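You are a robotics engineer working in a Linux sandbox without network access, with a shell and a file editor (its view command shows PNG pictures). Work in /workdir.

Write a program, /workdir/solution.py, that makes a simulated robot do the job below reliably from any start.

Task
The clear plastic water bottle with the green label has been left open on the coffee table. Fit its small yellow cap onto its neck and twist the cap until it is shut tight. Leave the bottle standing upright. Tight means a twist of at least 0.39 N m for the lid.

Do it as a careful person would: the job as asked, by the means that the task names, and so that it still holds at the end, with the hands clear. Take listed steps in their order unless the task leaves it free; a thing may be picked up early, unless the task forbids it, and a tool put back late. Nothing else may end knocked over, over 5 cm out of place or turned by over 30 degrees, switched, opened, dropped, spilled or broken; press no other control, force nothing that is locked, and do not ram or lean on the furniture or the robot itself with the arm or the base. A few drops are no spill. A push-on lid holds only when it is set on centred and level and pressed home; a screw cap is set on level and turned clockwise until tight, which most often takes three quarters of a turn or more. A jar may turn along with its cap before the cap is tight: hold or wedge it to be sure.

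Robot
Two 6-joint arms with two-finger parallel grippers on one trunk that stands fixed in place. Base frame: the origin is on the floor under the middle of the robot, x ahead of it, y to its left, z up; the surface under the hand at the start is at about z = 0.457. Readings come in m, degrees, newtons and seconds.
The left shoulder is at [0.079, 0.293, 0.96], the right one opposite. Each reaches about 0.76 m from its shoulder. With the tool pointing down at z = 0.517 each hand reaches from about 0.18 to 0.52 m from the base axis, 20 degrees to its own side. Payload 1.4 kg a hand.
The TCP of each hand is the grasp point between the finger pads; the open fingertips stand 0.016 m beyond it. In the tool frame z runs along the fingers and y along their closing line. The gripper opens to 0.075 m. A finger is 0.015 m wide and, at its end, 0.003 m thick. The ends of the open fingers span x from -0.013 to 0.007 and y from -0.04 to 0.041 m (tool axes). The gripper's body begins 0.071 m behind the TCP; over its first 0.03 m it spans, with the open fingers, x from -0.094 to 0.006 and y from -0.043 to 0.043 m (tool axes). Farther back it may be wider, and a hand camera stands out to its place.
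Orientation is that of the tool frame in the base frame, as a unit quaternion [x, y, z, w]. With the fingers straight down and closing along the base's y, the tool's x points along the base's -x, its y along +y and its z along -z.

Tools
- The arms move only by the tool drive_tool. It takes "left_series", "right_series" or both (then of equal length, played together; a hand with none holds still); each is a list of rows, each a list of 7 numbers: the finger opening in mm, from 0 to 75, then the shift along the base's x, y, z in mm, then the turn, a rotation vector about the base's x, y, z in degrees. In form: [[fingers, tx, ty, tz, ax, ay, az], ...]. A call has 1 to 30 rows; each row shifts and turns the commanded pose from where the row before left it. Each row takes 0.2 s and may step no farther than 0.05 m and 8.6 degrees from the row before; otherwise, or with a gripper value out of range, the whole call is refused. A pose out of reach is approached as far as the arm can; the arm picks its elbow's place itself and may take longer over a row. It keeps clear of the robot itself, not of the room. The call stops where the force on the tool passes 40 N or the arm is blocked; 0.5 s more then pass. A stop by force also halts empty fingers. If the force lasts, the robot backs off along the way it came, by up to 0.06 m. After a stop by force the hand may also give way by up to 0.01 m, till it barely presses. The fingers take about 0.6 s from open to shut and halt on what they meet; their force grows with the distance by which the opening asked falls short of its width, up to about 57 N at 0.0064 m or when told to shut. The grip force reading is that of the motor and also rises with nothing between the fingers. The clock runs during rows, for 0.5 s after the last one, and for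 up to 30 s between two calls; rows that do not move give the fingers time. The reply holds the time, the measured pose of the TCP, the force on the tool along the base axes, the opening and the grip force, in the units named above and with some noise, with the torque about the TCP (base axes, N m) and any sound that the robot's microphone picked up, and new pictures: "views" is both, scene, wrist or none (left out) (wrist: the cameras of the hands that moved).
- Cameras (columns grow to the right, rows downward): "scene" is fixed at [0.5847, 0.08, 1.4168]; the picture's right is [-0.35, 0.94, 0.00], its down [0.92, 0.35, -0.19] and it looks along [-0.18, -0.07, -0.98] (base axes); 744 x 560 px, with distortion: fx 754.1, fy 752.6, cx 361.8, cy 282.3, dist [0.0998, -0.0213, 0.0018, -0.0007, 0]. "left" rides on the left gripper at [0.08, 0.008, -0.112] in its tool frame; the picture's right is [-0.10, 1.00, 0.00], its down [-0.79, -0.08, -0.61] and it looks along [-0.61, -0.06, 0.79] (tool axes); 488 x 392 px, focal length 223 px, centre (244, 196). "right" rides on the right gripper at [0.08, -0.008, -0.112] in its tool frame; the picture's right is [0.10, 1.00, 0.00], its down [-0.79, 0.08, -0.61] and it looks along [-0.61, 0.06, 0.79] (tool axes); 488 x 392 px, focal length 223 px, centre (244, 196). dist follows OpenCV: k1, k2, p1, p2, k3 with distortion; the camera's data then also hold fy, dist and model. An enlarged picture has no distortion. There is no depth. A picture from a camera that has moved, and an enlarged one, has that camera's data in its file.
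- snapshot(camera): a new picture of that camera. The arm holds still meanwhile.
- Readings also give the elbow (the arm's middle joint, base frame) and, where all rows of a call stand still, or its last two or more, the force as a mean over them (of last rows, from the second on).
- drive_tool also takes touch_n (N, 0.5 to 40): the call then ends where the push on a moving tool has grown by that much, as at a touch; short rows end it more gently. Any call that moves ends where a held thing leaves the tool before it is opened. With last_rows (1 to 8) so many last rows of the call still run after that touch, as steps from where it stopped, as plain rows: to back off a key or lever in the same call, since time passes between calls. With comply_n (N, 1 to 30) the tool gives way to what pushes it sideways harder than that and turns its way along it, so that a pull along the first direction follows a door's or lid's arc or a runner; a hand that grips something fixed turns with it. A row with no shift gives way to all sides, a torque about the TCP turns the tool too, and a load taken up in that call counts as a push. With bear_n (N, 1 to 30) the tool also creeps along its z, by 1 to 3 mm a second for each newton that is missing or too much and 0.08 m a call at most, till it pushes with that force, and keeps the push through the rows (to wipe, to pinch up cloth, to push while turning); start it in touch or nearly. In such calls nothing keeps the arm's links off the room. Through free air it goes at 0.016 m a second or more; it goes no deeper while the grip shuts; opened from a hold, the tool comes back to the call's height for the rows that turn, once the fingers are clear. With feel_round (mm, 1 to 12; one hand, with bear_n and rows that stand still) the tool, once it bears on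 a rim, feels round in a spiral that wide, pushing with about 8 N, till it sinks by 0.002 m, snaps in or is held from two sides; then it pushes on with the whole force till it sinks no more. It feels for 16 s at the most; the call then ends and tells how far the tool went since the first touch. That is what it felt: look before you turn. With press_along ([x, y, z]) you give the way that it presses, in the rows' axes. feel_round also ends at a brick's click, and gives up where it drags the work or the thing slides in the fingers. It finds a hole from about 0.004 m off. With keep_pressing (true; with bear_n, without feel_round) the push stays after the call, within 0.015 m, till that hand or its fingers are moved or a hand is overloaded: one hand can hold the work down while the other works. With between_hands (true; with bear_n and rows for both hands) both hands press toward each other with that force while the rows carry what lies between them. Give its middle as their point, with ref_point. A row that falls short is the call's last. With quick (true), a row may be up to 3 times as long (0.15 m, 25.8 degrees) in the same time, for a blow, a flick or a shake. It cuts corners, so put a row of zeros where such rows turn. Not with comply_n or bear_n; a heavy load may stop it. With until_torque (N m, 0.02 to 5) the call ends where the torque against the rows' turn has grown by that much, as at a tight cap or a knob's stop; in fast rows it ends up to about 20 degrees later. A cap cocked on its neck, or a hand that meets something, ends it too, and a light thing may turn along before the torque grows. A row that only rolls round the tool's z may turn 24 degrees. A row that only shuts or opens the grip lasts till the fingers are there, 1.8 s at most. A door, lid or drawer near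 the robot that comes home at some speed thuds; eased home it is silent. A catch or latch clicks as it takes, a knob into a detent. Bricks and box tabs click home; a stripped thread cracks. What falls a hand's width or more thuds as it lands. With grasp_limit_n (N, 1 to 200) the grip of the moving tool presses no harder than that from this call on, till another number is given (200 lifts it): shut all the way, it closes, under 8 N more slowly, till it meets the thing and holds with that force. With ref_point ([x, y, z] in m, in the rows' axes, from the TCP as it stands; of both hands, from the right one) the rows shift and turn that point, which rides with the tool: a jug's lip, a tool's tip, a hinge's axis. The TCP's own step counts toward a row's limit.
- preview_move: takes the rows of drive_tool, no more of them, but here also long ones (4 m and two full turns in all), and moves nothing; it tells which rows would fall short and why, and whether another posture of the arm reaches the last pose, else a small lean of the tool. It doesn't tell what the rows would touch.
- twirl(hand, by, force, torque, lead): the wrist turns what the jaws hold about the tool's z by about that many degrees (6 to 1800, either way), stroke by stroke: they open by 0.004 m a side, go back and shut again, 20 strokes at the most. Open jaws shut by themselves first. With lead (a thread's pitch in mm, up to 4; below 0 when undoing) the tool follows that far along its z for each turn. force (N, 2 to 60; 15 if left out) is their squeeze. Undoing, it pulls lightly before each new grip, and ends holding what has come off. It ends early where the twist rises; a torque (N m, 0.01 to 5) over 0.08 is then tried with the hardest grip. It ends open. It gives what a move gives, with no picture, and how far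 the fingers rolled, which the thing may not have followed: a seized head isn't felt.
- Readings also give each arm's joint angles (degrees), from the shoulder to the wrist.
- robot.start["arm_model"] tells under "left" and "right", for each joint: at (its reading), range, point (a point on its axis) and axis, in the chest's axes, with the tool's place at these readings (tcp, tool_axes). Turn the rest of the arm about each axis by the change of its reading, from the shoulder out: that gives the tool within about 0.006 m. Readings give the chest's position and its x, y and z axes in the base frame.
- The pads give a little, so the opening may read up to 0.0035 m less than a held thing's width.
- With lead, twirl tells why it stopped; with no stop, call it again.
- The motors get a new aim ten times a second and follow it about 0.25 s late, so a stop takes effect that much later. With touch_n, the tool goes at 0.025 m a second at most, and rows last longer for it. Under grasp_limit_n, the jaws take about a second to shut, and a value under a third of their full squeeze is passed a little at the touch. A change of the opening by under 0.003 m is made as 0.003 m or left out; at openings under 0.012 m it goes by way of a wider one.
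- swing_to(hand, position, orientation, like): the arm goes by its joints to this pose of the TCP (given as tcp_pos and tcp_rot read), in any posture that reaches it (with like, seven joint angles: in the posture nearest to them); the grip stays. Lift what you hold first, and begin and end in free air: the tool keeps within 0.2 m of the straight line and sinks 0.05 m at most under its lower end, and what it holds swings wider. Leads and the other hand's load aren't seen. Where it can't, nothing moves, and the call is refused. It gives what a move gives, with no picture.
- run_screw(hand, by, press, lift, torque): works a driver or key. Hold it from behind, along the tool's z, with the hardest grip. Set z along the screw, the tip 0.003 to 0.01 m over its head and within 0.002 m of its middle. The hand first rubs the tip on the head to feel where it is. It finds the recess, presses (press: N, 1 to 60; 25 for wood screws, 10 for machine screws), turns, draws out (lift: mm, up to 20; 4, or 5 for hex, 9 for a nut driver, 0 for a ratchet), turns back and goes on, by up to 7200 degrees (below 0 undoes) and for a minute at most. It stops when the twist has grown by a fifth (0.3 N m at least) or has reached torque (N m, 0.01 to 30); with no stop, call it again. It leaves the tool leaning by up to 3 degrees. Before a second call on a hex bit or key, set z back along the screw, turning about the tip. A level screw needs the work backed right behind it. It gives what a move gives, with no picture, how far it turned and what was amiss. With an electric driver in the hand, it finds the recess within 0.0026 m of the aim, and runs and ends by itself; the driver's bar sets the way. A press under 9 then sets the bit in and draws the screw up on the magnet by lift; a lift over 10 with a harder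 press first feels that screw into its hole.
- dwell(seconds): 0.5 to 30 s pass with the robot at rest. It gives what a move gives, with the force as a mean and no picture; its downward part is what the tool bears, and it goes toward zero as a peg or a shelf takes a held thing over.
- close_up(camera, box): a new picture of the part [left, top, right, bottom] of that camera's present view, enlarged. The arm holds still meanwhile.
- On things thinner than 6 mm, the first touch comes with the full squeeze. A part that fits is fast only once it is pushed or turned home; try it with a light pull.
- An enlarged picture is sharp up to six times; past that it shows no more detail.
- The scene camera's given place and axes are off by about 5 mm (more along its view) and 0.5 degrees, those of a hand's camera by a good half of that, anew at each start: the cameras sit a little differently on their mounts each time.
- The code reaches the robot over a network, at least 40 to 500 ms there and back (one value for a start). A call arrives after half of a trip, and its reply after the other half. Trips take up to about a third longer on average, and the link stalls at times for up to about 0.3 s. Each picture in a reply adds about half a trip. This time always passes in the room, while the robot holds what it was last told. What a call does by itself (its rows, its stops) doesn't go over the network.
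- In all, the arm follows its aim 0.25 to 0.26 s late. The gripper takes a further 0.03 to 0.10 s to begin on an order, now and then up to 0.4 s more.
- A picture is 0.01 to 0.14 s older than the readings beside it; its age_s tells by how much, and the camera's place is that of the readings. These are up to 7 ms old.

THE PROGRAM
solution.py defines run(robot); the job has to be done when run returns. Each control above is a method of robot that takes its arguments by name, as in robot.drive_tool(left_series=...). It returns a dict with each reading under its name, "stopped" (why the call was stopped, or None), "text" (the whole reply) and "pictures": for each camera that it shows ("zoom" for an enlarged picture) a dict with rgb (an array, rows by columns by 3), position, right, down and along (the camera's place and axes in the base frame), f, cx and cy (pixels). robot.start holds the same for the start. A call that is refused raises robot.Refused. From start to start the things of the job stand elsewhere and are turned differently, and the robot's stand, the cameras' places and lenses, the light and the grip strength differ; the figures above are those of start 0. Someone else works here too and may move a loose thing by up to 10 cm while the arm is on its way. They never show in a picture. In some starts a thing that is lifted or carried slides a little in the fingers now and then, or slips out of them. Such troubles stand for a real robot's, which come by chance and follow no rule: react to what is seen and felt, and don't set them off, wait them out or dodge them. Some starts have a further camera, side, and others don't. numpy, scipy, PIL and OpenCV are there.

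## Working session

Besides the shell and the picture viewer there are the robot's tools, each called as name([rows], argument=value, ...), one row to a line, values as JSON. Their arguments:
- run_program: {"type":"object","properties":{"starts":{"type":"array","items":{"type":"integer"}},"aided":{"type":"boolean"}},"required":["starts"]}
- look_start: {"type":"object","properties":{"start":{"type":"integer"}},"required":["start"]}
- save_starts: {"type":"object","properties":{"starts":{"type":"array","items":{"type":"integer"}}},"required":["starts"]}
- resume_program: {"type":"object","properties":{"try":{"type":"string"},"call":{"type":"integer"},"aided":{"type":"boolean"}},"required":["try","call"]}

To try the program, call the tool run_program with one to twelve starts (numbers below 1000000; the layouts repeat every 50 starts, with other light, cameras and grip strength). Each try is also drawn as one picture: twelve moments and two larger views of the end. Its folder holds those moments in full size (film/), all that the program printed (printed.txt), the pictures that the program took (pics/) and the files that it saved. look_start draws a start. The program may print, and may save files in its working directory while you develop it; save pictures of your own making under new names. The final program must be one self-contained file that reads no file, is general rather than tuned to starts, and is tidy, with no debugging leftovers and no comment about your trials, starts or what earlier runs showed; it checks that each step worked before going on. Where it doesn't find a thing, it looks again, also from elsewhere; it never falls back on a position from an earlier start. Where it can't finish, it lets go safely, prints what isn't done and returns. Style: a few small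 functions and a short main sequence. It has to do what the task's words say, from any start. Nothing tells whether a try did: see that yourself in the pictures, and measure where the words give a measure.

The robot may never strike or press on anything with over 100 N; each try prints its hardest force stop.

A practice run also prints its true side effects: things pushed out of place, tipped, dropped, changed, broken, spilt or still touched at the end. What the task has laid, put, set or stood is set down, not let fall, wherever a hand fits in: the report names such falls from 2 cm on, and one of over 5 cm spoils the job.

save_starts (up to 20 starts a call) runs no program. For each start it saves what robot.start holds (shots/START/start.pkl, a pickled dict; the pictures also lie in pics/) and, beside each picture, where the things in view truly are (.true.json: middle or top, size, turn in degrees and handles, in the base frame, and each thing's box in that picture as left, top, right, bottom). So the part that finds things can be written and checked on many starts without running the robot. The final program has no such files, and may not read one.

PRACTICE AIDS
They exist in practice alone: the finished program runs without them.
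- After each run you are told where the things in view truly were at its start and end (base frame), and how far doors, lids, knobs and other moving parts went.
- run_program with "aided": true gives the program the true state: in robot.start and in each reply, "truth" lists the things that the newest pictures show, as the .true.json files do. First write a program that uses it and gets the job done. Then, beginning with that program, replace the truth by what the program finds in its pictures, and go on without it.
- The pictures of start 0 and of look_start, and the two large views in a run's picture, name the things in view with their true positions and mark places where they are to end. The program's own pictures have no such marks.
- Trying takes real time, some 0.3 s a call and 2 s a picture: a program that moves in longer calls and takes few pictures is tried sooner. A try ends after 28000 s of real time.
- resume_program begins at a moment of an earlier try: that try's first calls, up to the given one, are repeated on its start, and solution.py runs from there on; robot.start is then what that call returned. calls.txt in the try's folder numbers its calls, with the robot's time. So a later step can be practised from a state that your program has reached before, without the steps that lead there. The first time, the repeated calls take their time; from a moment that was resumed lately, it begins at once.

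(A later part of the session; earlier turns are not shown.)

```bash
cd /workdir; ls; wc -l main.py dev.py solution.py; sed -n 1,330p main.py
```

```text
align.py
bk.py
core.py
creep.py
dev.py
devlib.py
ed1.py
ed2.py
ed3.py
edlib.py
exp.py
exp1.py
exp2.py
exp_phys.py
fitm.py
fitq.py
grab.py
jl.py
kin.py
lag.py
lagm.pkl
lagm.py
lagn.py
lago.py
lagp.py
lagq.py
lay.py
m.png
m0.png
m1.png
m2.png
main.py
main_v1.py
main_v2.py
main_v3.py
main_v4.py
main_v5.py
main_v6.py
mont.py
nt.sh
ov.py
pics
pl.py
rc.py
rd.py
replay.txt
runs
scenes.pkl
shots
sm.py
solution.py
start0
survey.py
t1.py
t2.py
t3.py
t4.py
t5.py
t6.py
t7.py
t8.py
tl.py
tw.sh
v1.py
v10.py
v11.py
v2.py
v3.py
v4.py
v5.py
v6.py
v7.py
v8.py
v9.py
vis.py
  887 main.py
   93 dev.py
  980 solution.py
 1960 total
"""Fit the yellow cap on the water bottle and twist it tight.

One hand picks the cap and sets it on the neck, the right hand then holds the bottle, and the left hand twists.
Places are those of the scene camera's frame; each arm learns its own offsets to it from its pictures.
"""
import re
from collections import namedtuple

import cv2
import numpy as np
from scipy.spatial.transform import Rotation

TABLE = 0.457
CRUISE = TABLE + 0.29
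UP = np.array([0.0, 0.0, 1.0])
PINCH = np.array([0.002, 0.0, 0.012])
FINGER = np.array([[7, 54, -36], [7, 44.4, -13], [7, 39.6, 12], [-8, 37.5, 13], [-34.6, 37.5, -26]]) / 1000
ZONE = np.array([[x, y, TABLE + z] for x in (0.2, 0.72) for y in (-0.26, 0.32) for z in (0, 0.2)])
LOOKOUTS = [np.array([x, y, TABLE]) for x, y in ((0.52, -0.06), (0.46, 0.12), (0.34, 0.0))]
WORKPLACE = np.array([0.42, 0.1, TABLE])
SEATED, ON_RIM = 0.0133, 0.0195
LEAN = 8
TWIST = 0.47
BOTTLE_WEIGHT = 4.5
LEAST_BEND = 28  # degrees at the elbow; a straighter arm is unsteady
STIFFNESS = np.array([80, 80, 80, 10, 10, 10])  # N m for each radian by which a joint gives
FRICTION = np.array([0.2, 0.6, 0.25, 0.25, 0.3, 0.25])  # degrees by which each joint trails its command

# Outlines are strokes of (radius, first angle, last angle, first level, last level, points) in mm and degrees.
Shape = namedtuple("Shape", "name height fillet wall front strokes")
SIDES = (14.6, -85, -85, -4, 3, 6), (14.6, 85, 85, 3, -4, 6)
TOP, SKIRT = (14.5, -100, -260, 5, 5, 20), (14.6, 80, -80, -5.2, -5.2, 24)
CAP = Shape("cap", TABLE + 0.0065, 0.0015, 0.004, 0.008, (*SIDES, TOP, SKIRT))
CAP_FROM_ASIDE = CAP._replace(
    fillet=0.0007, strokes=((15.3, -85, -85, -4, 3, 6), (15.3, 85, 85, 3, -4, 6), (15.5, 80, -80, -6, -6, 24)))
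CAPPED = Shape("bottle", TABLE + 0.212, 0.0015, 0.002, 0.008, (*SIDES, TOP, (14.5, 70, -70, -12.5, -12.5, 16)))
CAPPED_FROM_NEAR = CAPPED._replace(strokes=((14.6, -85, -85, -5, 3, 10), (14.6, 85, 85, 3, -5, 10), TOP))
CAPPED_FROM_BELOW = CAPPED._replace(strokes=(*SIDES, (14.5, -80, 80, 5, 5, 14)))
COLLAR_FROM_ASIDE = Shape("bottle", TABLE + 0.2, 0.0005, 0.0014, 0.0145, (
    (15.5, 88, -88, -1.5, -1.5, 24), (15.5, -85, -85, -1, 1.5, 4), (14.5, -60, 60, 1.5, 1.5, 14), (15.5, 85, 85, 1.5, -1, 4)))
COLLAR = COLLAR_FROM_ASIDE._replace(
    strokes=(*COLLAR_FROM_ASIDE.strokes, (15.5, -92, -115, 1.5, 1.5, 5), (15.5, 115, 92, 1.5, 1.5, 5)))


class Trouble(Exception):
    """A step did not work out."""


def unit(vectors):
    return vectors / (np.linalg.norm(vectors, axis=-1, keepdims=True) + 1e-12)


def turn(vector):
    return cv2.Rodrigues(np.asarray(vector, float))[0]


def turn_between(start, end):
    return Rotation.from_matrix(end @ start.T).as_rotvec()


def ahead(heading):
    return np.array([np.cos(np.radians(heading)), np.sin(np.radians(heading)), 0])


def at_height(place, height):
    return np.array([place[0], place[1], height])


def apart(first, second):
    return np.linalg.norm((first - second)[..., :2], axis=-1)


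def attitude(heading, tilt):
    """Tool axes with the fingers tilted from straight down toward a heading (degrees)."""
    return turn(np.radians(heading) * UP) @ turn([0, -np.radians(tilt), 0]) @ np.diag([-1.0, 1, -1])


def axes_of(pic):
    return np.array([pic["right"], pic["down"], pic["along"]]).T


def posed(pic, position, axes):
    return dict(pic, position=position, right=axes[:, 0], down=axes[:, 1], along=axes[:, 2])


def shifted(pic, error):
    return posed(pic, pic["position"] + error[:3], turn(error[3:]) @ axes_of(pic))


def project(pic, points):
    local = (points - pic["position"]) @ axes_of(pic)
    flat = local[..., :2] / np.maximum(local[..., 2:], 1e-3)
    if "dist" in pic:
        r2 = np.minimum(np.square(flat).sum(-1, keepdims=True), 4)
        flat = flat * (1 + pic["dist"][0] * r2 + pic["dist"][1] * r2 ** 2)
    return flat * [pic["f"], pic.get("fy", pic["f"])] + [pic["cx"] - 0.5, pic["cy"] - 0.5]


def sample(pic, image, points):
    pixels = project(pic, points).astype(np.float32)
    return cv2.remap(image.astype(np.float32), pixels[..., 0], pixels[..., 1], cv2.INTER_LINEAR)


def blur(image, sigma):
    return cv2.GaussianBlur(image.astype(np.float32), (0, 0), sigma)


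def plane(middle, spread, step):
    x, y = np.mgrid[-spread:spread:step, -spread:spread:step]
    return middle + np.dstack([x, y, 0 * x])


def bare_wood(top_view):
    red, green, blue = np.moveaxis(blur(top_view, 1), -1, 0) + 1
    mask = (abs(red / green - 1.5) < 0.35) & (abs(green / blue - 1.38) < 0.33) & (red > 25)
    return cv2.erode(cv2.morphologyEx(mask.astype(np.float32), cv2.MORPH_OPEN, np.ones((15, 15))), np.ones((7, 7)))


def grain(top_view, mask, scale):
    shade = np.log(top_view.sum(-1) + 10) * mask
    return blur(shade, scale) / (blur(mask, scale) + 1e-3) - blur(shade, 4 * scale) / (blur(mask, 4 * scale) + 1e-3)


def match_grain(scene, pic, step=0.002):
    """Error of a hand camera's pose and its covariance, by laying its view of the wood over the scene's."""
    grid = plane(at_height(ZONE.mean(0), TABLE), 0.34, step)
    fixed = sample(scene, scene["rgb"], grid)
    wood, error, prior = bare_wood(fixed), np.zeros(6), np.diag([0.02 ** -2] * 3 + [0.1 ** -2] * 3)
    for scale in [8] * 4 + [5] * 4 + [3] * 3 + [2] * 3 + [1.3] * 4:
        view = shifted(pic, error)
        moving, rays = sample(view, pic["rgb"], grid), grid - view["position"]
        mask = wood * bare_wood(moving) * (np.linalg.norm(rays, axis=-1) < -3 * rays[..., 2])
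        used = cv2.erode(mask, np.ones((5, 5))) > 0
        if used.sum() < 1500:
            return None
        a, b = (g / g[used].std() for g in (grain(fixed, mask, scale), grain(moving, mask, scale)))
        slope, rays, misfit = np.dstack(np.gradient((a + b) / 2, step))[used], rays[used], (b - a)[used]
        slope = np.c_[slope, -(slope * rays[:, :2]).sum(1) / rays[:, 2]]
        jac = -np.c_[slope, np.cross(rays, slope)]
        weight = 1 / (5 * np.median(abs(misfit)) ** 2 + misfit ** 2) / (5 * scale ** 2)
        spread = np.linalg.inv(jac.T * weight @ jac + prior)
        error -= spread @ (jac.T * weight @ misfit + prior @ error)
    sure = np.corrcoef(a[used], b[used])[0, 1] > 0.55 and np.trace(spread[:3, :3]) < 0.003 ** 2
    return (error, spread) if sure else None


def edge_normals(lines, eye):
    return unit(np.cross(np.gradient(lines, axis=-2), lines - eye))


def fit_edges(pic, image, outline, start, reaches, freedom):
    """Place and turn (six numbers) that lay an outline on the picture's edges, and the share of it that fits."""
    pose, prior = np.array(start), np.diag(np.array(freedom) ** -2.0)
    for reach in reaches:
        points, normals = outline(pose)
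        steps = np.linspace(-reach, reach, 25)
        fall = -np.gradient(sample(pic, image, points[:, None] + steps[:, None] * normals[:, None]), axis=1)
        fall = np.linalg.norm(fall, axis=-1) if image.ndim == 3 else fall.clip(0)
        peak = (fall - 0.6 * fall.max(1, keepdims=True)).clip(0) + 1e-9
        offset, trust = peak @ steps / peak.sum(1), np.minimum(fall.max(1) / (np.median(fall.max(1)) + 1e-9), 1)
        jac, step = np.c_[normals, np.cross(points - pose[:3], normals)], np.zeros(6)
        for _ in range(5):
            weight = trust / ((reach / 4) ** 2 + (offset - jac @ step) ** 2)
            step = np.linalg.solve(jac.T * weight @ jac + prior, jac.T @ (weight * offset) + prior @ (start - pose))
        pose += step
    return pose, np.mean(trust * (abs(offset - jac @ step) < reach / 3))


def match_fingers(pic, place, rot):
    """How far the wide open fingers appear from where they belong, in the tool's axes."""
    lines = [np.linspace(*FINGER[k:k + 2], 11)[1:-1][::-side] * [1, side, 1] for side in (1, -1) for k in (0, 1, 3)]
    lines, image = place + (np.array(lines) - PINCH) @ rot.T, blur(np.log(pic["rgb"] + 20.0), 0.7)
    points, normals = lines.reshape(-1, 3), edge_normals(lines, pic["position"]).reshape(-1, 3)
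    shifts = np.mgrid[-9:10, -9:10, -9:10:3].reshape(3, -1).T / 1000 @ axes_of(pic).T
    inner, outer = (sample(pic, image, points + shifts[:, None] + reach * normals) for reach in (-0.001, 0.001))
    best = shifts[np.linalg.norm(inner - outer, axis=-1).clip(0, 0.4).mean(1).argmax()]
    pose, share = fit_edges(pic, image, lambda pose: (points + pose[:3], normals), np.r_[best, 0, 0, 0],
                            (0.002, 0.0015, 0.0015), [0.005] * 3 + [1e-6] * 3)
    return pose[:3] @ rot if share > 0.55 else None


def outline_of(shape, centres, eye, axis=UP):
    """Points on the outline of a round shape as the eye sees it, and their outward normals."""
    centres = centres[..., None, :]
    near = unit(eye - centres - ((eye - centres) @ axis)[..., None] * axis)
    lines = []
    for radius, first, last, low, high, count in shape.strokes:
        angles, levels = np.radians(np.linspace([first], [last], count)), np.linspace([low], [high], count)
        spokes = np.cos(angles) * near + np.sin(angles) * np.cross(axis, near)
        lines.append(centres + (radius * spokes + levels * axis) / 1000)
    normals = np.concatenate([edge_normals(line, eye) for line in lines], -2)
    return np.concatenate(lines, -2) + shape.fillet * normals, normals


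def yellow(pic):
    red, green, blue = np.moveaxis(blur(pic["rgb"], 0.8), -1, 0)
    return green - blue - 0.3 * abs(red - 1.2 * green)


def likeness(pic, shape, centres):
    """For each centre, how far the shape there is yellow inside and not outside, nor in a ring's hole (0 to 1)."""
    image, scores = yellow(pic), np.zeros(len(centres))
    purity = image / (blur(pic["rgb"][..., 1], 0.8) + 30)
    front = centres + shape.front * unit(at_height(pic["position"], centres[0, 2]) - centres)
    hopeful = np.flatnonzero(sample(pic, purity, front.reshape(-1, 1, 3)) > 0.15)
    if len(hopeful):
        points, normals = outline_of(shape, centres[hopeful], pic["position"])
        inside, outside, hole = (sample(pic, image, points + reach * normals) for reach in (-shape.wall, 0.002, -0.0055))
        contrast = inside - (np.maximum(outside, hole) if shape is COLLAR else outside)
        edged = (2 * contrast / (abs(inside).mean(1, keepdims=True) + 15)).clip(-0.5, 1).mean(1)
        scores[hopeful] = edged * (sample(pic, purity, points - shape.wall * normals).mean(1) / 0.27).clip(0, 1)
    return scores


def candidates(pic, shape, middle, spread):
    """The few likeliest centres of a shape at its usual height."""
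    centres = plane(at_height(middle, shape.height), spread, 0.0015).reshape(-1, 3)
    scores = np.concatenate([likeness(pic, shape, part) for part in np.array_split(centres, len(centres) // 30000 + 1)])
    for _ in range(3):
        best = centres[scores.argmax()]
        if scores.max() > 0.2:
            yield best
        scores[apart(centres, best) < 0.03] = 0


def measure(pic, shape, guess, leaning=False):
    """Centre and lean of a shape that a close-up shows near the guess, or None."""
    centres = guess + np.mgrid[-10:11, -10:11].reshape(2, -1).T / 1000 @ axes_of(pic).T[:2]
    scores, pixel = likeness(pic, shape, centres), np.linalg.norm(guess - pic["position"]) / pic["f"]
    pose, share = fit_edges(
        pic, yellow(pic), lambda pose: outline_of(shape, pose[:3], pic["position"], turn(pose[3:]) @ UP),
        np.r_[centres[scores > scores.max() - 0.03].mean(0), 0, 0, 0],
        np.maximum([0.003, 0.003, 0.002, 0.0015, 0.001, 0.001], 3 * pixel), [0.02] * 3 + [0.2 if leaning else 1e-6] * 3)
    return pose if share > 0.5 and scores.max() > 0.4 else None


class Camera:
    """The scene camera."""

    def __init__(self, robot, name):
        self.robot, self.name, self.first = robot, name, robot.start["pictures"][name]

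    def taken(self, pic):
        return pic

    def view(self):
        return self.first

    def look(self):
        return self.taken(self.robot.snapshot(camera=self.name)["pictures"][self.name])

    def close_up(self, *places):
        """An enlarged picture of these places and a little around them."""
        view = self.view()
        corners = np.array([place + side * 0.024 * (view["right"] + view["down"]) for place in places for side in (1, -1)])
        pixels, size = project(view, corners), np.array(view["rgb"].shape[1::-1])
        half = size / 2 * np.clip((np.ptp(pixels, axis=0) / size).max(), 1 / 6, 0.98)
        middle = np.clip((pixels.min(0) + pixels.max(0)) / 2, half, size - half)
        box = [int(v) for v in (*(middle - half), *(middle + half))]
        return self.taken(self.robot.close_up(camera=self.name, box=box)["pictures"]["zoom"])

    def spot(self, pic, shape, middle=ZONE.mean(0), spread=0.32):
        """Where a shape is that shows in the picture, if a close-up bears out its outline and its height."""
        for guess in candidates(pic, shape, middle, spread):
            pose, eye = measure(self.close_up(guess), shape, guess), pic["position"]
            if pose is not None and abs(pose[2] - shape.height) < 0.02 + 0.022 * abs(eye[2] - shape.height):
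                near = np.linalg.norm(guess - eye) < 0.2
                return pose[:3] if near else eye + (pose[:3] - eye) * (shape.height - eye[2]) / (pose[2] - eye[2])
        return None


class Hand(Camera):
    """An arm with its gripper and camera. Its place is that of the pinch point, corrected by the learnt offsets."""

    def __init__(self, robot, name):
        super().__init__(robot, name)
        model = {key: np.array(value, float) for key, value in robot.start["arm_model"][name].items()}
        chest, self.live = np.array(robot.start["chest position"]), np.linalg.norm(model["axis"], axis=1) > 0.5
        self.zero, self.axes = model["at"][self.live], model["axis"][self.live]
        self.low, self.high = (model["range"][self.live] + [0.3, -0.3]).T
        self.low[2] = LEAST_BEND
        self.pivots, self.home = model["point"][self.live] + chest, (model["tcp"] + chest, model["tool_axes"].T)
        self.offsets, self.doubt = np.zeros(12), np.diag(np.repeat([0.02, 0.04, 0.01, 0.0035], 3) ** 2)
        self.read(robot.start)
        self.aim, self.sag, self.opening, self.other = self.reading, np.zeros(6), 75, None
        self.load, self.weight = np.zeros(3), 0
        place, rot = self.reading
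        self.mount = rot.T @ (self.first["position"] - place), rot.T @ axes_of(self.first)

    def read(self, reply):
        self.reply = {key[len(self.name) + 1:]: value for key, value in reply.items() if key.startswith(self.name)}
        self.joints = np.array(self.reply["joint angles"])[self.live]
        self.reading = np.array(self.reply["tcp_pos"]), Rotation.from_quat(self.reply["tcp_rot"]).as_matrix()

    def forward(self, joints):
        """Place, axes and Jacobian of the TCP at these joint readings."""
        rot, shift, pivots, axes = np.eye(3), np.zeros(3), [], []
        for axis, pivot, angle in zip(self.axes, self.pivots, np.radians(joints - self.zero)):
            pivots.append(rot @ pivot + shift)
            axes.append(rot @ axis)
            rot = rot @ turn(axis * angle)
            shift = pivots[-1] - rot @ pivot
        place = rot @ self.home[0] + shift
        return place, rot @ self.home[1], np.vstack([np.cross(axes, place - pivots).T, np.transpose(axes)])

    def solve(self, place, rot):
        """Joint readings that come nearest to a pose of the TCP; its height counts most."""
        joints, weight = self.joints, np.array([1, 1, 3, 0.2, 0.2, 0.2])
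        for _ in range(40):
            now, now_rot, jac = self.forward(joints)
            miss, jac = weight * np.r_[place - now, turn_between(now_rot, rot)], weight[:, None] * jac
            if np.linalg.norm(miss) < 0.0001:
                break
            jac[:, np.where(miss @ jac > 0, joints >= self.high, joints <= self.low)] = 0
            step = jac.T @ np.linalg.solve(jac @ jac.T + 0.1 * np.linalg.norm(miss) * np.eye(6), miss)
            joints = np.clip(joints + np.degrees(step), self.low, self.high)
        return joints

    def joint_turns(self, place, rot):
        """How far each joint has to turn to take the TCP from its reading to a pose."""
        now, now_rot, _ = self.forward(self.joints)
        return self.solve(now + place - self.reading[0], rot @ self.reading[1].T @ now_rot) - self.joints

    def reading_at(self, joints):
        """The pose of the TCP that would be read at these joint angles."""
        now, then = self.forward(self.joints), self.forward(joints)
        return self.reading[0] + then[0] - now[0], then[1] @ now[1].T @ self.reading[1]

    def droop(self, joints):
        """How far the joints give under the weight that is carried."""
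```

```bash
cd /workdir; sed -n 330,620p main.py
```

```text
        """How far the joints give under the weight that is carried."""
        return np.degrees(self.weight * self.forward(joints)[2][2] / STIFFNESS)

    def bearing(self, place):
        return np.degrees(np.arctan2(*(place - self.pivots[0])[1::-1]))

    def effect(self, joints, camera=None):
        """How the offsets (joints, arm's foot, camera mount) shift and turn the TCP or the camera."""
        place, rot, jac = self.forward(joints)
        if camera is not None:
            jac[:3] += np.cross(jac[3:].T, camera - place).T
        return np.hstack([jac, np.eye(6, 3), np.eye(6, 3) @ rot * (camera is not None)])

    def pose(self):
        error = self.effect(self.joints) @ self.offsets
        rot = turn(error[3:]) @ self.reading[1]
        return self.reading[0] + error[:3] + rot @ PINCH, rot

    def as_read(self, place, rot):
        error = self.effect(self.solve(place - rot @ PINCH, rot)) @ self.offsets
        return place - rot @ PINCH - error[:3], turn(-error[3:]) @ rot

    def taken(self, pic):
        rot = Rotation.from_matrix(axes_of(pic) @ self.mount[1].T).as_matrix()
        self.reading = pic["position"] - rot @ self.mount[0], rot
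        return self.view(pic)

    def view(self, pic=None):
        """A picture's data with the camera where it truly is now."""
        place, rot = self.reading
        pic = posed(pic or self.first, place + rot @ self.mount[0], rot @ self.mount[1])
        return shifted(pic, self.effect(self.joints, pic["position"]) @ self.offsets)

    def learn(self, effect, surprise, noise):
        gain = self.doubt @ effect.T @ np.linalg.inv(effect @ self.doubt @ effect.T + noise)
        self.offsets, self.doubt = self.offsets + gain @ surprise, self.doubt - gain @ effect @ self.doubt

    def calibrate(self, table, pic):
        """Learn the offsets from a picture just taken; gives it back with its pose put right."""
        shift = match_fingers(self.view(pic), *self.pose()) if self.opening == 75 else None
        if shift is not None:
            self.learn(np.eye(12)[9:], -shift, 0.001 ** 2 * np.eye(3))
        found = match_grain(table, self.view(pic))
        if found:
            noise = 4 * found[1] + np.diag(np.repeat([0.0015, 0.004], 3) ** 2)
            self.learn(self.effect(self.joints, pic["position"]), found[0], noise)
        return self.view(pic)

    def series(self, aims):
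        """The rows that take the commanded pose through these poses of the TCP."""
        return {self.name + "_series": [
            [float(v) for v in (self.opening, *1000 * (new[0] - old[0]), *np.degrees(turn_between(old[1], new[1])))]
            for old, new in zip([self.aim] + aims, aims)]}

    def shortfall(self, poses):
        """Roughly the mm by which the arm would miss these poses, each taken a little nearer and a little farther."""
        aims = [self.as_read(place + spare * ahead(self.bearing(place)), rot) for place, rot in poses for spare in (-0.012, 0.012)]
        short = re.search(r"short: row ([^(]+).*?short by ([\d.]+) m and ([\d.]+)", self.robot.preview_move(**self.series(aims))["text"])
        return 4 + 1000 * float(short[2]) + float(short[3]) + 24 * short[1].count(",") if short else 0

    def drive(self, aims, **options):
        """Send the commanded pose through these poses of the TCP, one row each; tells whether all were in reach."""
        for part in (aims[first:first + 30] for first in range(0, len(aims), 30)):
            before, reply = self.joints, self.robot.drive_tool(**self.series(part), **options)
            self.read(reply)
            if reply["stopped"]:
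                self.other.read(reply)
                self.aim, self.other.aim = self.reading, self.other.reading
                raise Trouble(reply["stopped"])
            if "out of reach" in reply["text"]:
                self.aim = self.reading
                return False
            self.aim = part[-1]
            self.learn_sag(self.joints - before)
        return True

    def learn_sag(self, turned):
        """A joint that has turned lags by its sag and its friction; one that sticks lags by anything near its sag."""
        lag = self.joint_turns(*self.aim) - self.droop(self.joints)
        trailing = 0.4 * self.sag + 0.6 * (lag - np.sign(turned) * FRICTION)
        self.sag = np.where(abs(turned) > 0.25, trailing, self.sag.clip(lag - FRICTION, lag + FRICTION)).clip(-2, 2)

    def glide(self, place, rot, step=0.035):
        """Take the commanded pose straight to a pose of the TCP, slowing down toward the end."""
        start, start_rot = self.aim
        swing, turns = turn_between(start_rot, rot), abs(self.joint_turns(place, rot)).max()
        rows = max(np.linalg.norm(place - start) / step, np.degrees(np.linalg.norm(swing)) / 8, turns / (250 * step))
        shares = np.sin(np.linspace(0, np.pi / 2, int(1.6 * rows) + 2)[1:])
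        return self.drive([(start + (place - start) * share, turn(swing * share) @ start_rot) for share in shares])

    def move(self, place, rot, step=0.035):
        return self.glide(*self.as_read(place, rot), step)

    def settle(self, place, rot, within, step=0.035):
        """Go about that near to a pose, or to the nearest in reach, leading the joints by sag, droop and friction."""
        target = self.as_read(place, rot)
        for slack in np.linspace(1, 2.2, 7):
            need = self.joint_turns(*target)
            lead = self.sag + self.droop(self.joints + need) + FRICTION * (need / 0.15).clip(-1, 1)
            command = self.solve(*self.forward(self.joints + need + lead)[:2])
            place, rot = self.reading_at(command - lead)
            self.glide(*self.reading_at(command), step)
            miss, askew = np.linalg.norm(place - self.reading[0]), np.linalg.norm(turn_between(self.reading[1], rot))
            if miss < slack * within and askew < slack * (0.01 + 5 * within):
                return

    def nudge(self, shift, step=0.035):
        self.glide(self.aim[0] + shift, self.aim[1], step)

    def rise(self):
        lacking = CRUISE - self.pose()[0][2]
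        if lacking > 0.02:
            self.nudge(lacking * UP)

    def park(self):
        side = np.sign(self.pivots[0][1])
        place = np.array([0.33, 0.33 * side, CRUISE + 0.1])
        if apart(self.pose()[0], place) > 0.04:
            self.rise()
            self.move(place, attitude(-40 * side, 5), step=0.045)
            if np.linalg.norm(self.aim[0] - self.reading[0]) > 0.014:
                self.aim = self.reading

    def clear_way(self):
        """Lift the hand high above the things on the table, and take the other one out of its way."""
        self.rise()
        self.other.park()

    def grip(self, opening, force=200):
        self.opening = opening
        self.drive([self.aim] * 2, grasp_limit_n=force)
        return self.reply["width"]

    def tilt(self):
        return np.degrees(np.arccos(-self.pose()[1][2, 2]))

    def heading(self):
        return np.degrees(np.arctan2(*self.pose()[1][1::-1, 2]))

    def has_cap(self):
        return self.opening == 0 and 0.026 < self.reply["width"] < 0.037


def room_for(hand, cap, heading, neck):
    """The gap between the bottle and a hand that comes down on the cap."""
    wrist = cap - 0.15 * ahead(heading)
    parts = [(cap - back * ahead(heading), width) for back, width in ((0, 0.035), (0.04, 0.05), (0.08, 0.06), (0.15, 0.06))]
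    parts.append((wrist - 0.08 * ahead(hand.bearing(wrist)), 0.05))
    return min(apart(middle, neck) - width for middle, width in parts) - 0.032


def choose(hand, options):
    """The cheapest of (cost, poses, plan) and its cost, where falling short of the poses costs more."""
    best = np.inf, None
    for cost, poses, plan in sorted(options, key=lambda option: option[0]):
        if cost < best[0]:
            best = min(best, (cost + hand.shortfall(poses), plan))
    return best


def ways_to_pick(hand, cap, neck, swerve):
    """Headings and tilts for taking the cap; those that come close to the bottle cost more."""
    for heading in hand.bearing(cap) + np.arange(-75, 76, 15):
        room = 1000 * min(room_for(hand, cap, heading, neck), 0.025)
        for tilt in (45, 48) if room > -5 else ():
            poses = [(place, attitude(heading, tilt)) for place in (at_height(cap, CRUISE), cap)]
            yield 25 - room + abs(heading - hand.bearing(cap) - swerve) / 20 + tilt - 45, poses, (heading, tilt)


def ways_to_neck(hand, neck, swerve):
    """Headings for working on the bottle's neck; those along the arm cost least."""
    for heading in hand.bearing(neck) + np.arange(-75, 76, 15):
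        poses = (at_height(neck, CRUISE), attitude(heading, 45)), (neck, attitude(heading, 45 + LEAN))
        yield abs(heading - hand.bearing(neck) - swerve) / 10, poses, heading


def ways_to_hold(hand, cap, swerve):
    """Headings, tilts and heights for a hold on the bottle's waist, low enough to leave the cap to the other hand."""
    for rank, (tilt, height) in enumerate([(78, TABLE + 0.108), (72, TABLE + 0.098), (82, TABLE + 0.128)]):
        for heading in hand.bearing(cap) + np.arange(0, 76, 15):
            back, rot = cap - 0.1 * ahead(heading), attitude(heading, tilt)
            poses = (back + 0.04 * UP, attitude(heading, 50)), (at_height(back, height), rot), (at_height(cap, height), rot)
            yield 3 * rank + abs(heading - hand.bearing(cap) - 40 - swerve) / 15, poses, (heading, tilt, height)


def ways_to_twist(hand, cap):
    """Tilts, first headings and sweeps of a stroke, each with room to spare outward and toward the other hand."""
    outward, across = cap + 0.015 * ahead(hand.bearing(cap)), cap - 0.02 * hand.other.pose()[1][:, 2]
    for rank, (tilt, lead, sweep) in enumerate([(10, 80, 160), (20, 70, 140), (10, 45, 125), (20, 40, 110), (0, 100, 130)]):
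        first = hand.bearing(cap) + lead
        rots = [attitude(heading, tilt) for heading in np.linspace(first, first - sweep, 5)]
        poses = [(cap + 0.08 * UP, rots[0]), *((outward, rot) for rot in rots), *((across, rot) for rot in rots[::-1])]
        yield rank / 2, poses, (tilt, first, sweep)


def free_spot(table, bottle):
    """A spot for the bottle on bare table, near the workplace and on the way there."""
    grid = plane(WORKPLACE, 0.2, 0.002)
    free = (bare_wood(sample(table, table["rgb"], grid)) > 0) | (apart(grid, bottle) < 0.06)
    room = 0.002 * cv2.distanceTransform(free.astype(np.uint8), cv2.DIST_L2, 3)
    cost = apart(grid, WORKPLACE) ** 2 / 0.07 + apart(grid, bottle) + 10 * (0.06 - room).clip(0)
    return grid.reshape(-1, 3)[cost.argmin()]


def sight(hand, *things):
    """Centres and leans of (shape, guess) pairs, from one close-up."""
    for _ in range(3):
        pic = hand.close_up(*(guess for _, guess in things))
        poses = [measure(pic, shape, guess, shape is CAP_FROM_ASIDE and guess[2] > TABLE + 0.1) for shape, guess in things]
        lost = [shape.name for pose, (shape, _) in zip(poses, things) if pose is None]
        if not lost:
            return poses
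    raise Trouble(f"the {lost[0]} is out of sight")


def take_cap(hand, shape, cap, rot, force):
    """Bring the open fingers down round the cap by sight and shut them."""
    hand.opening = 55
    hand.settle(cap + 0.026 * UP, rot, 0.004, step=0.02)
    cap = sight(hand, (shape, cap))[0][:3]
    hand.settle(cap + (0.003 if cap[2] < TABLE + 0.1 else 0.001) * UP, rot, 0.0022, step=0.008)
    hand.grip(0, force)
    if not hand.has_cap():
        raise Trouble("the cap is not between the fingers")
    hand.load = (cap - hand.pose()[0]) @ rot * [1, 0, 1]
    return cap


def draw_cap_nearer(hand, rot):
    """Slide a cap that only the very fingertips have reached toward the arm, and take it afresh."""
    hand.settle(hand.pose()[0] - 0.035 * ahead(hand.heading()), rot, 0.004, step=0.008)
    cap = at_height(hand.pose()[0] + rot @ hand.load, CAP.height)
    hand.grip(55)
    return take_cap(hand, CAP_FROM_ASIDE, cap, rot, 20)


def sight_load(hand, neck):
    """Centre and lean of the held cap, and the collar's centre; keeps track of the cap's place in the fingers."""
    place, rot = hand.pose()
    cap, collar = sight(hand, (CAP_FROM_ASIDE, place + rot @ hand.load), (COLLAR_FROM_ASIDE, neck))
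    hand.load = (hand.load + (cap[:3] - place) @ rot) / 2
    return cap, collar


def hover_cap(hand, neck, heading, rot, short):
    """Steer the cap by sight to just over the mouth, a little short of it and with its near edge low.

    It only ever comes down, which keeps the joints' friction the same. Gives the collar's place.
    """
    def come_down():
        for height in 0.06, 0.038:
            hand.move(neck + height * UP - rot @ hand.load, rot)

    sightings = [neck]
    come_down()
    for _ in range(14):
        cap, collar = sight_load(hand, neck)
        sightings.append(collar[:3])
        neck, askew = np.median(sightings[-4:], axis=0), cap[3:] - np.radians(LEAN) * ahead(heading - 90)
        miss = neck - short * ahead(heading) + (ON_RIM + 0.0045) * UP - cap[:3]
        if miss[2] < -0.008 and np.linalg.norm(askew) > 0.08:
            rot = turn(-askew) @ rot
            come_down()
        elif miss[2] > -0.002 and abs(miss @ ahead(heading)) < 0.0018 and abs(miss @ ahead(heading + 90)) < 0.001:
            break
        else:
            hand.nudge(at_height(0.6 * miss, np.clip(miss[2], -0.005, 0)))
    if np.linalg.norm(miss) > 0.006:
        raise Trouble("the cap does not get over the bottle's mouth")
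    return neck


def height_over(hand, cap, collar):
    """How high the cap stands over the collar, taking the two to be equally far from the camera."""
    eye = hand.view()["position"]
    return cap[2] - eye[2] - (collar[2] - eye[2]) * apart(cap[:3], eye) / apart(collar[:3], eye)


def hook_cap(hand, neck, heading):
    """Let the cap down on the rim and slide it ahead till its edge hooks the neck and it sinks; tells whether it did."""
    start, aside = hand.pose()[0], ahead(heading + 90)
    hand.nudge(-0.006 * UP, step=0.003)
    for _ in range(10):
        cap, collar = sight_load(hand, neck)
        if height_over(hand, cap, collar) < ON_RIM - 0.003:
            return True
        if (hand.pose()[0] - start) @ ahead(heading) > 0.008:
            break
        sink = 0.0003 if hand.reading[0][2] - hand.aim[0][2] > 0.008 else 0.002
        hand.nudge(0.0012 * ahead(heading) + 0.7 * aside * ((collar - cap)[:3] @ aside) - sink * UP)
    return False
```

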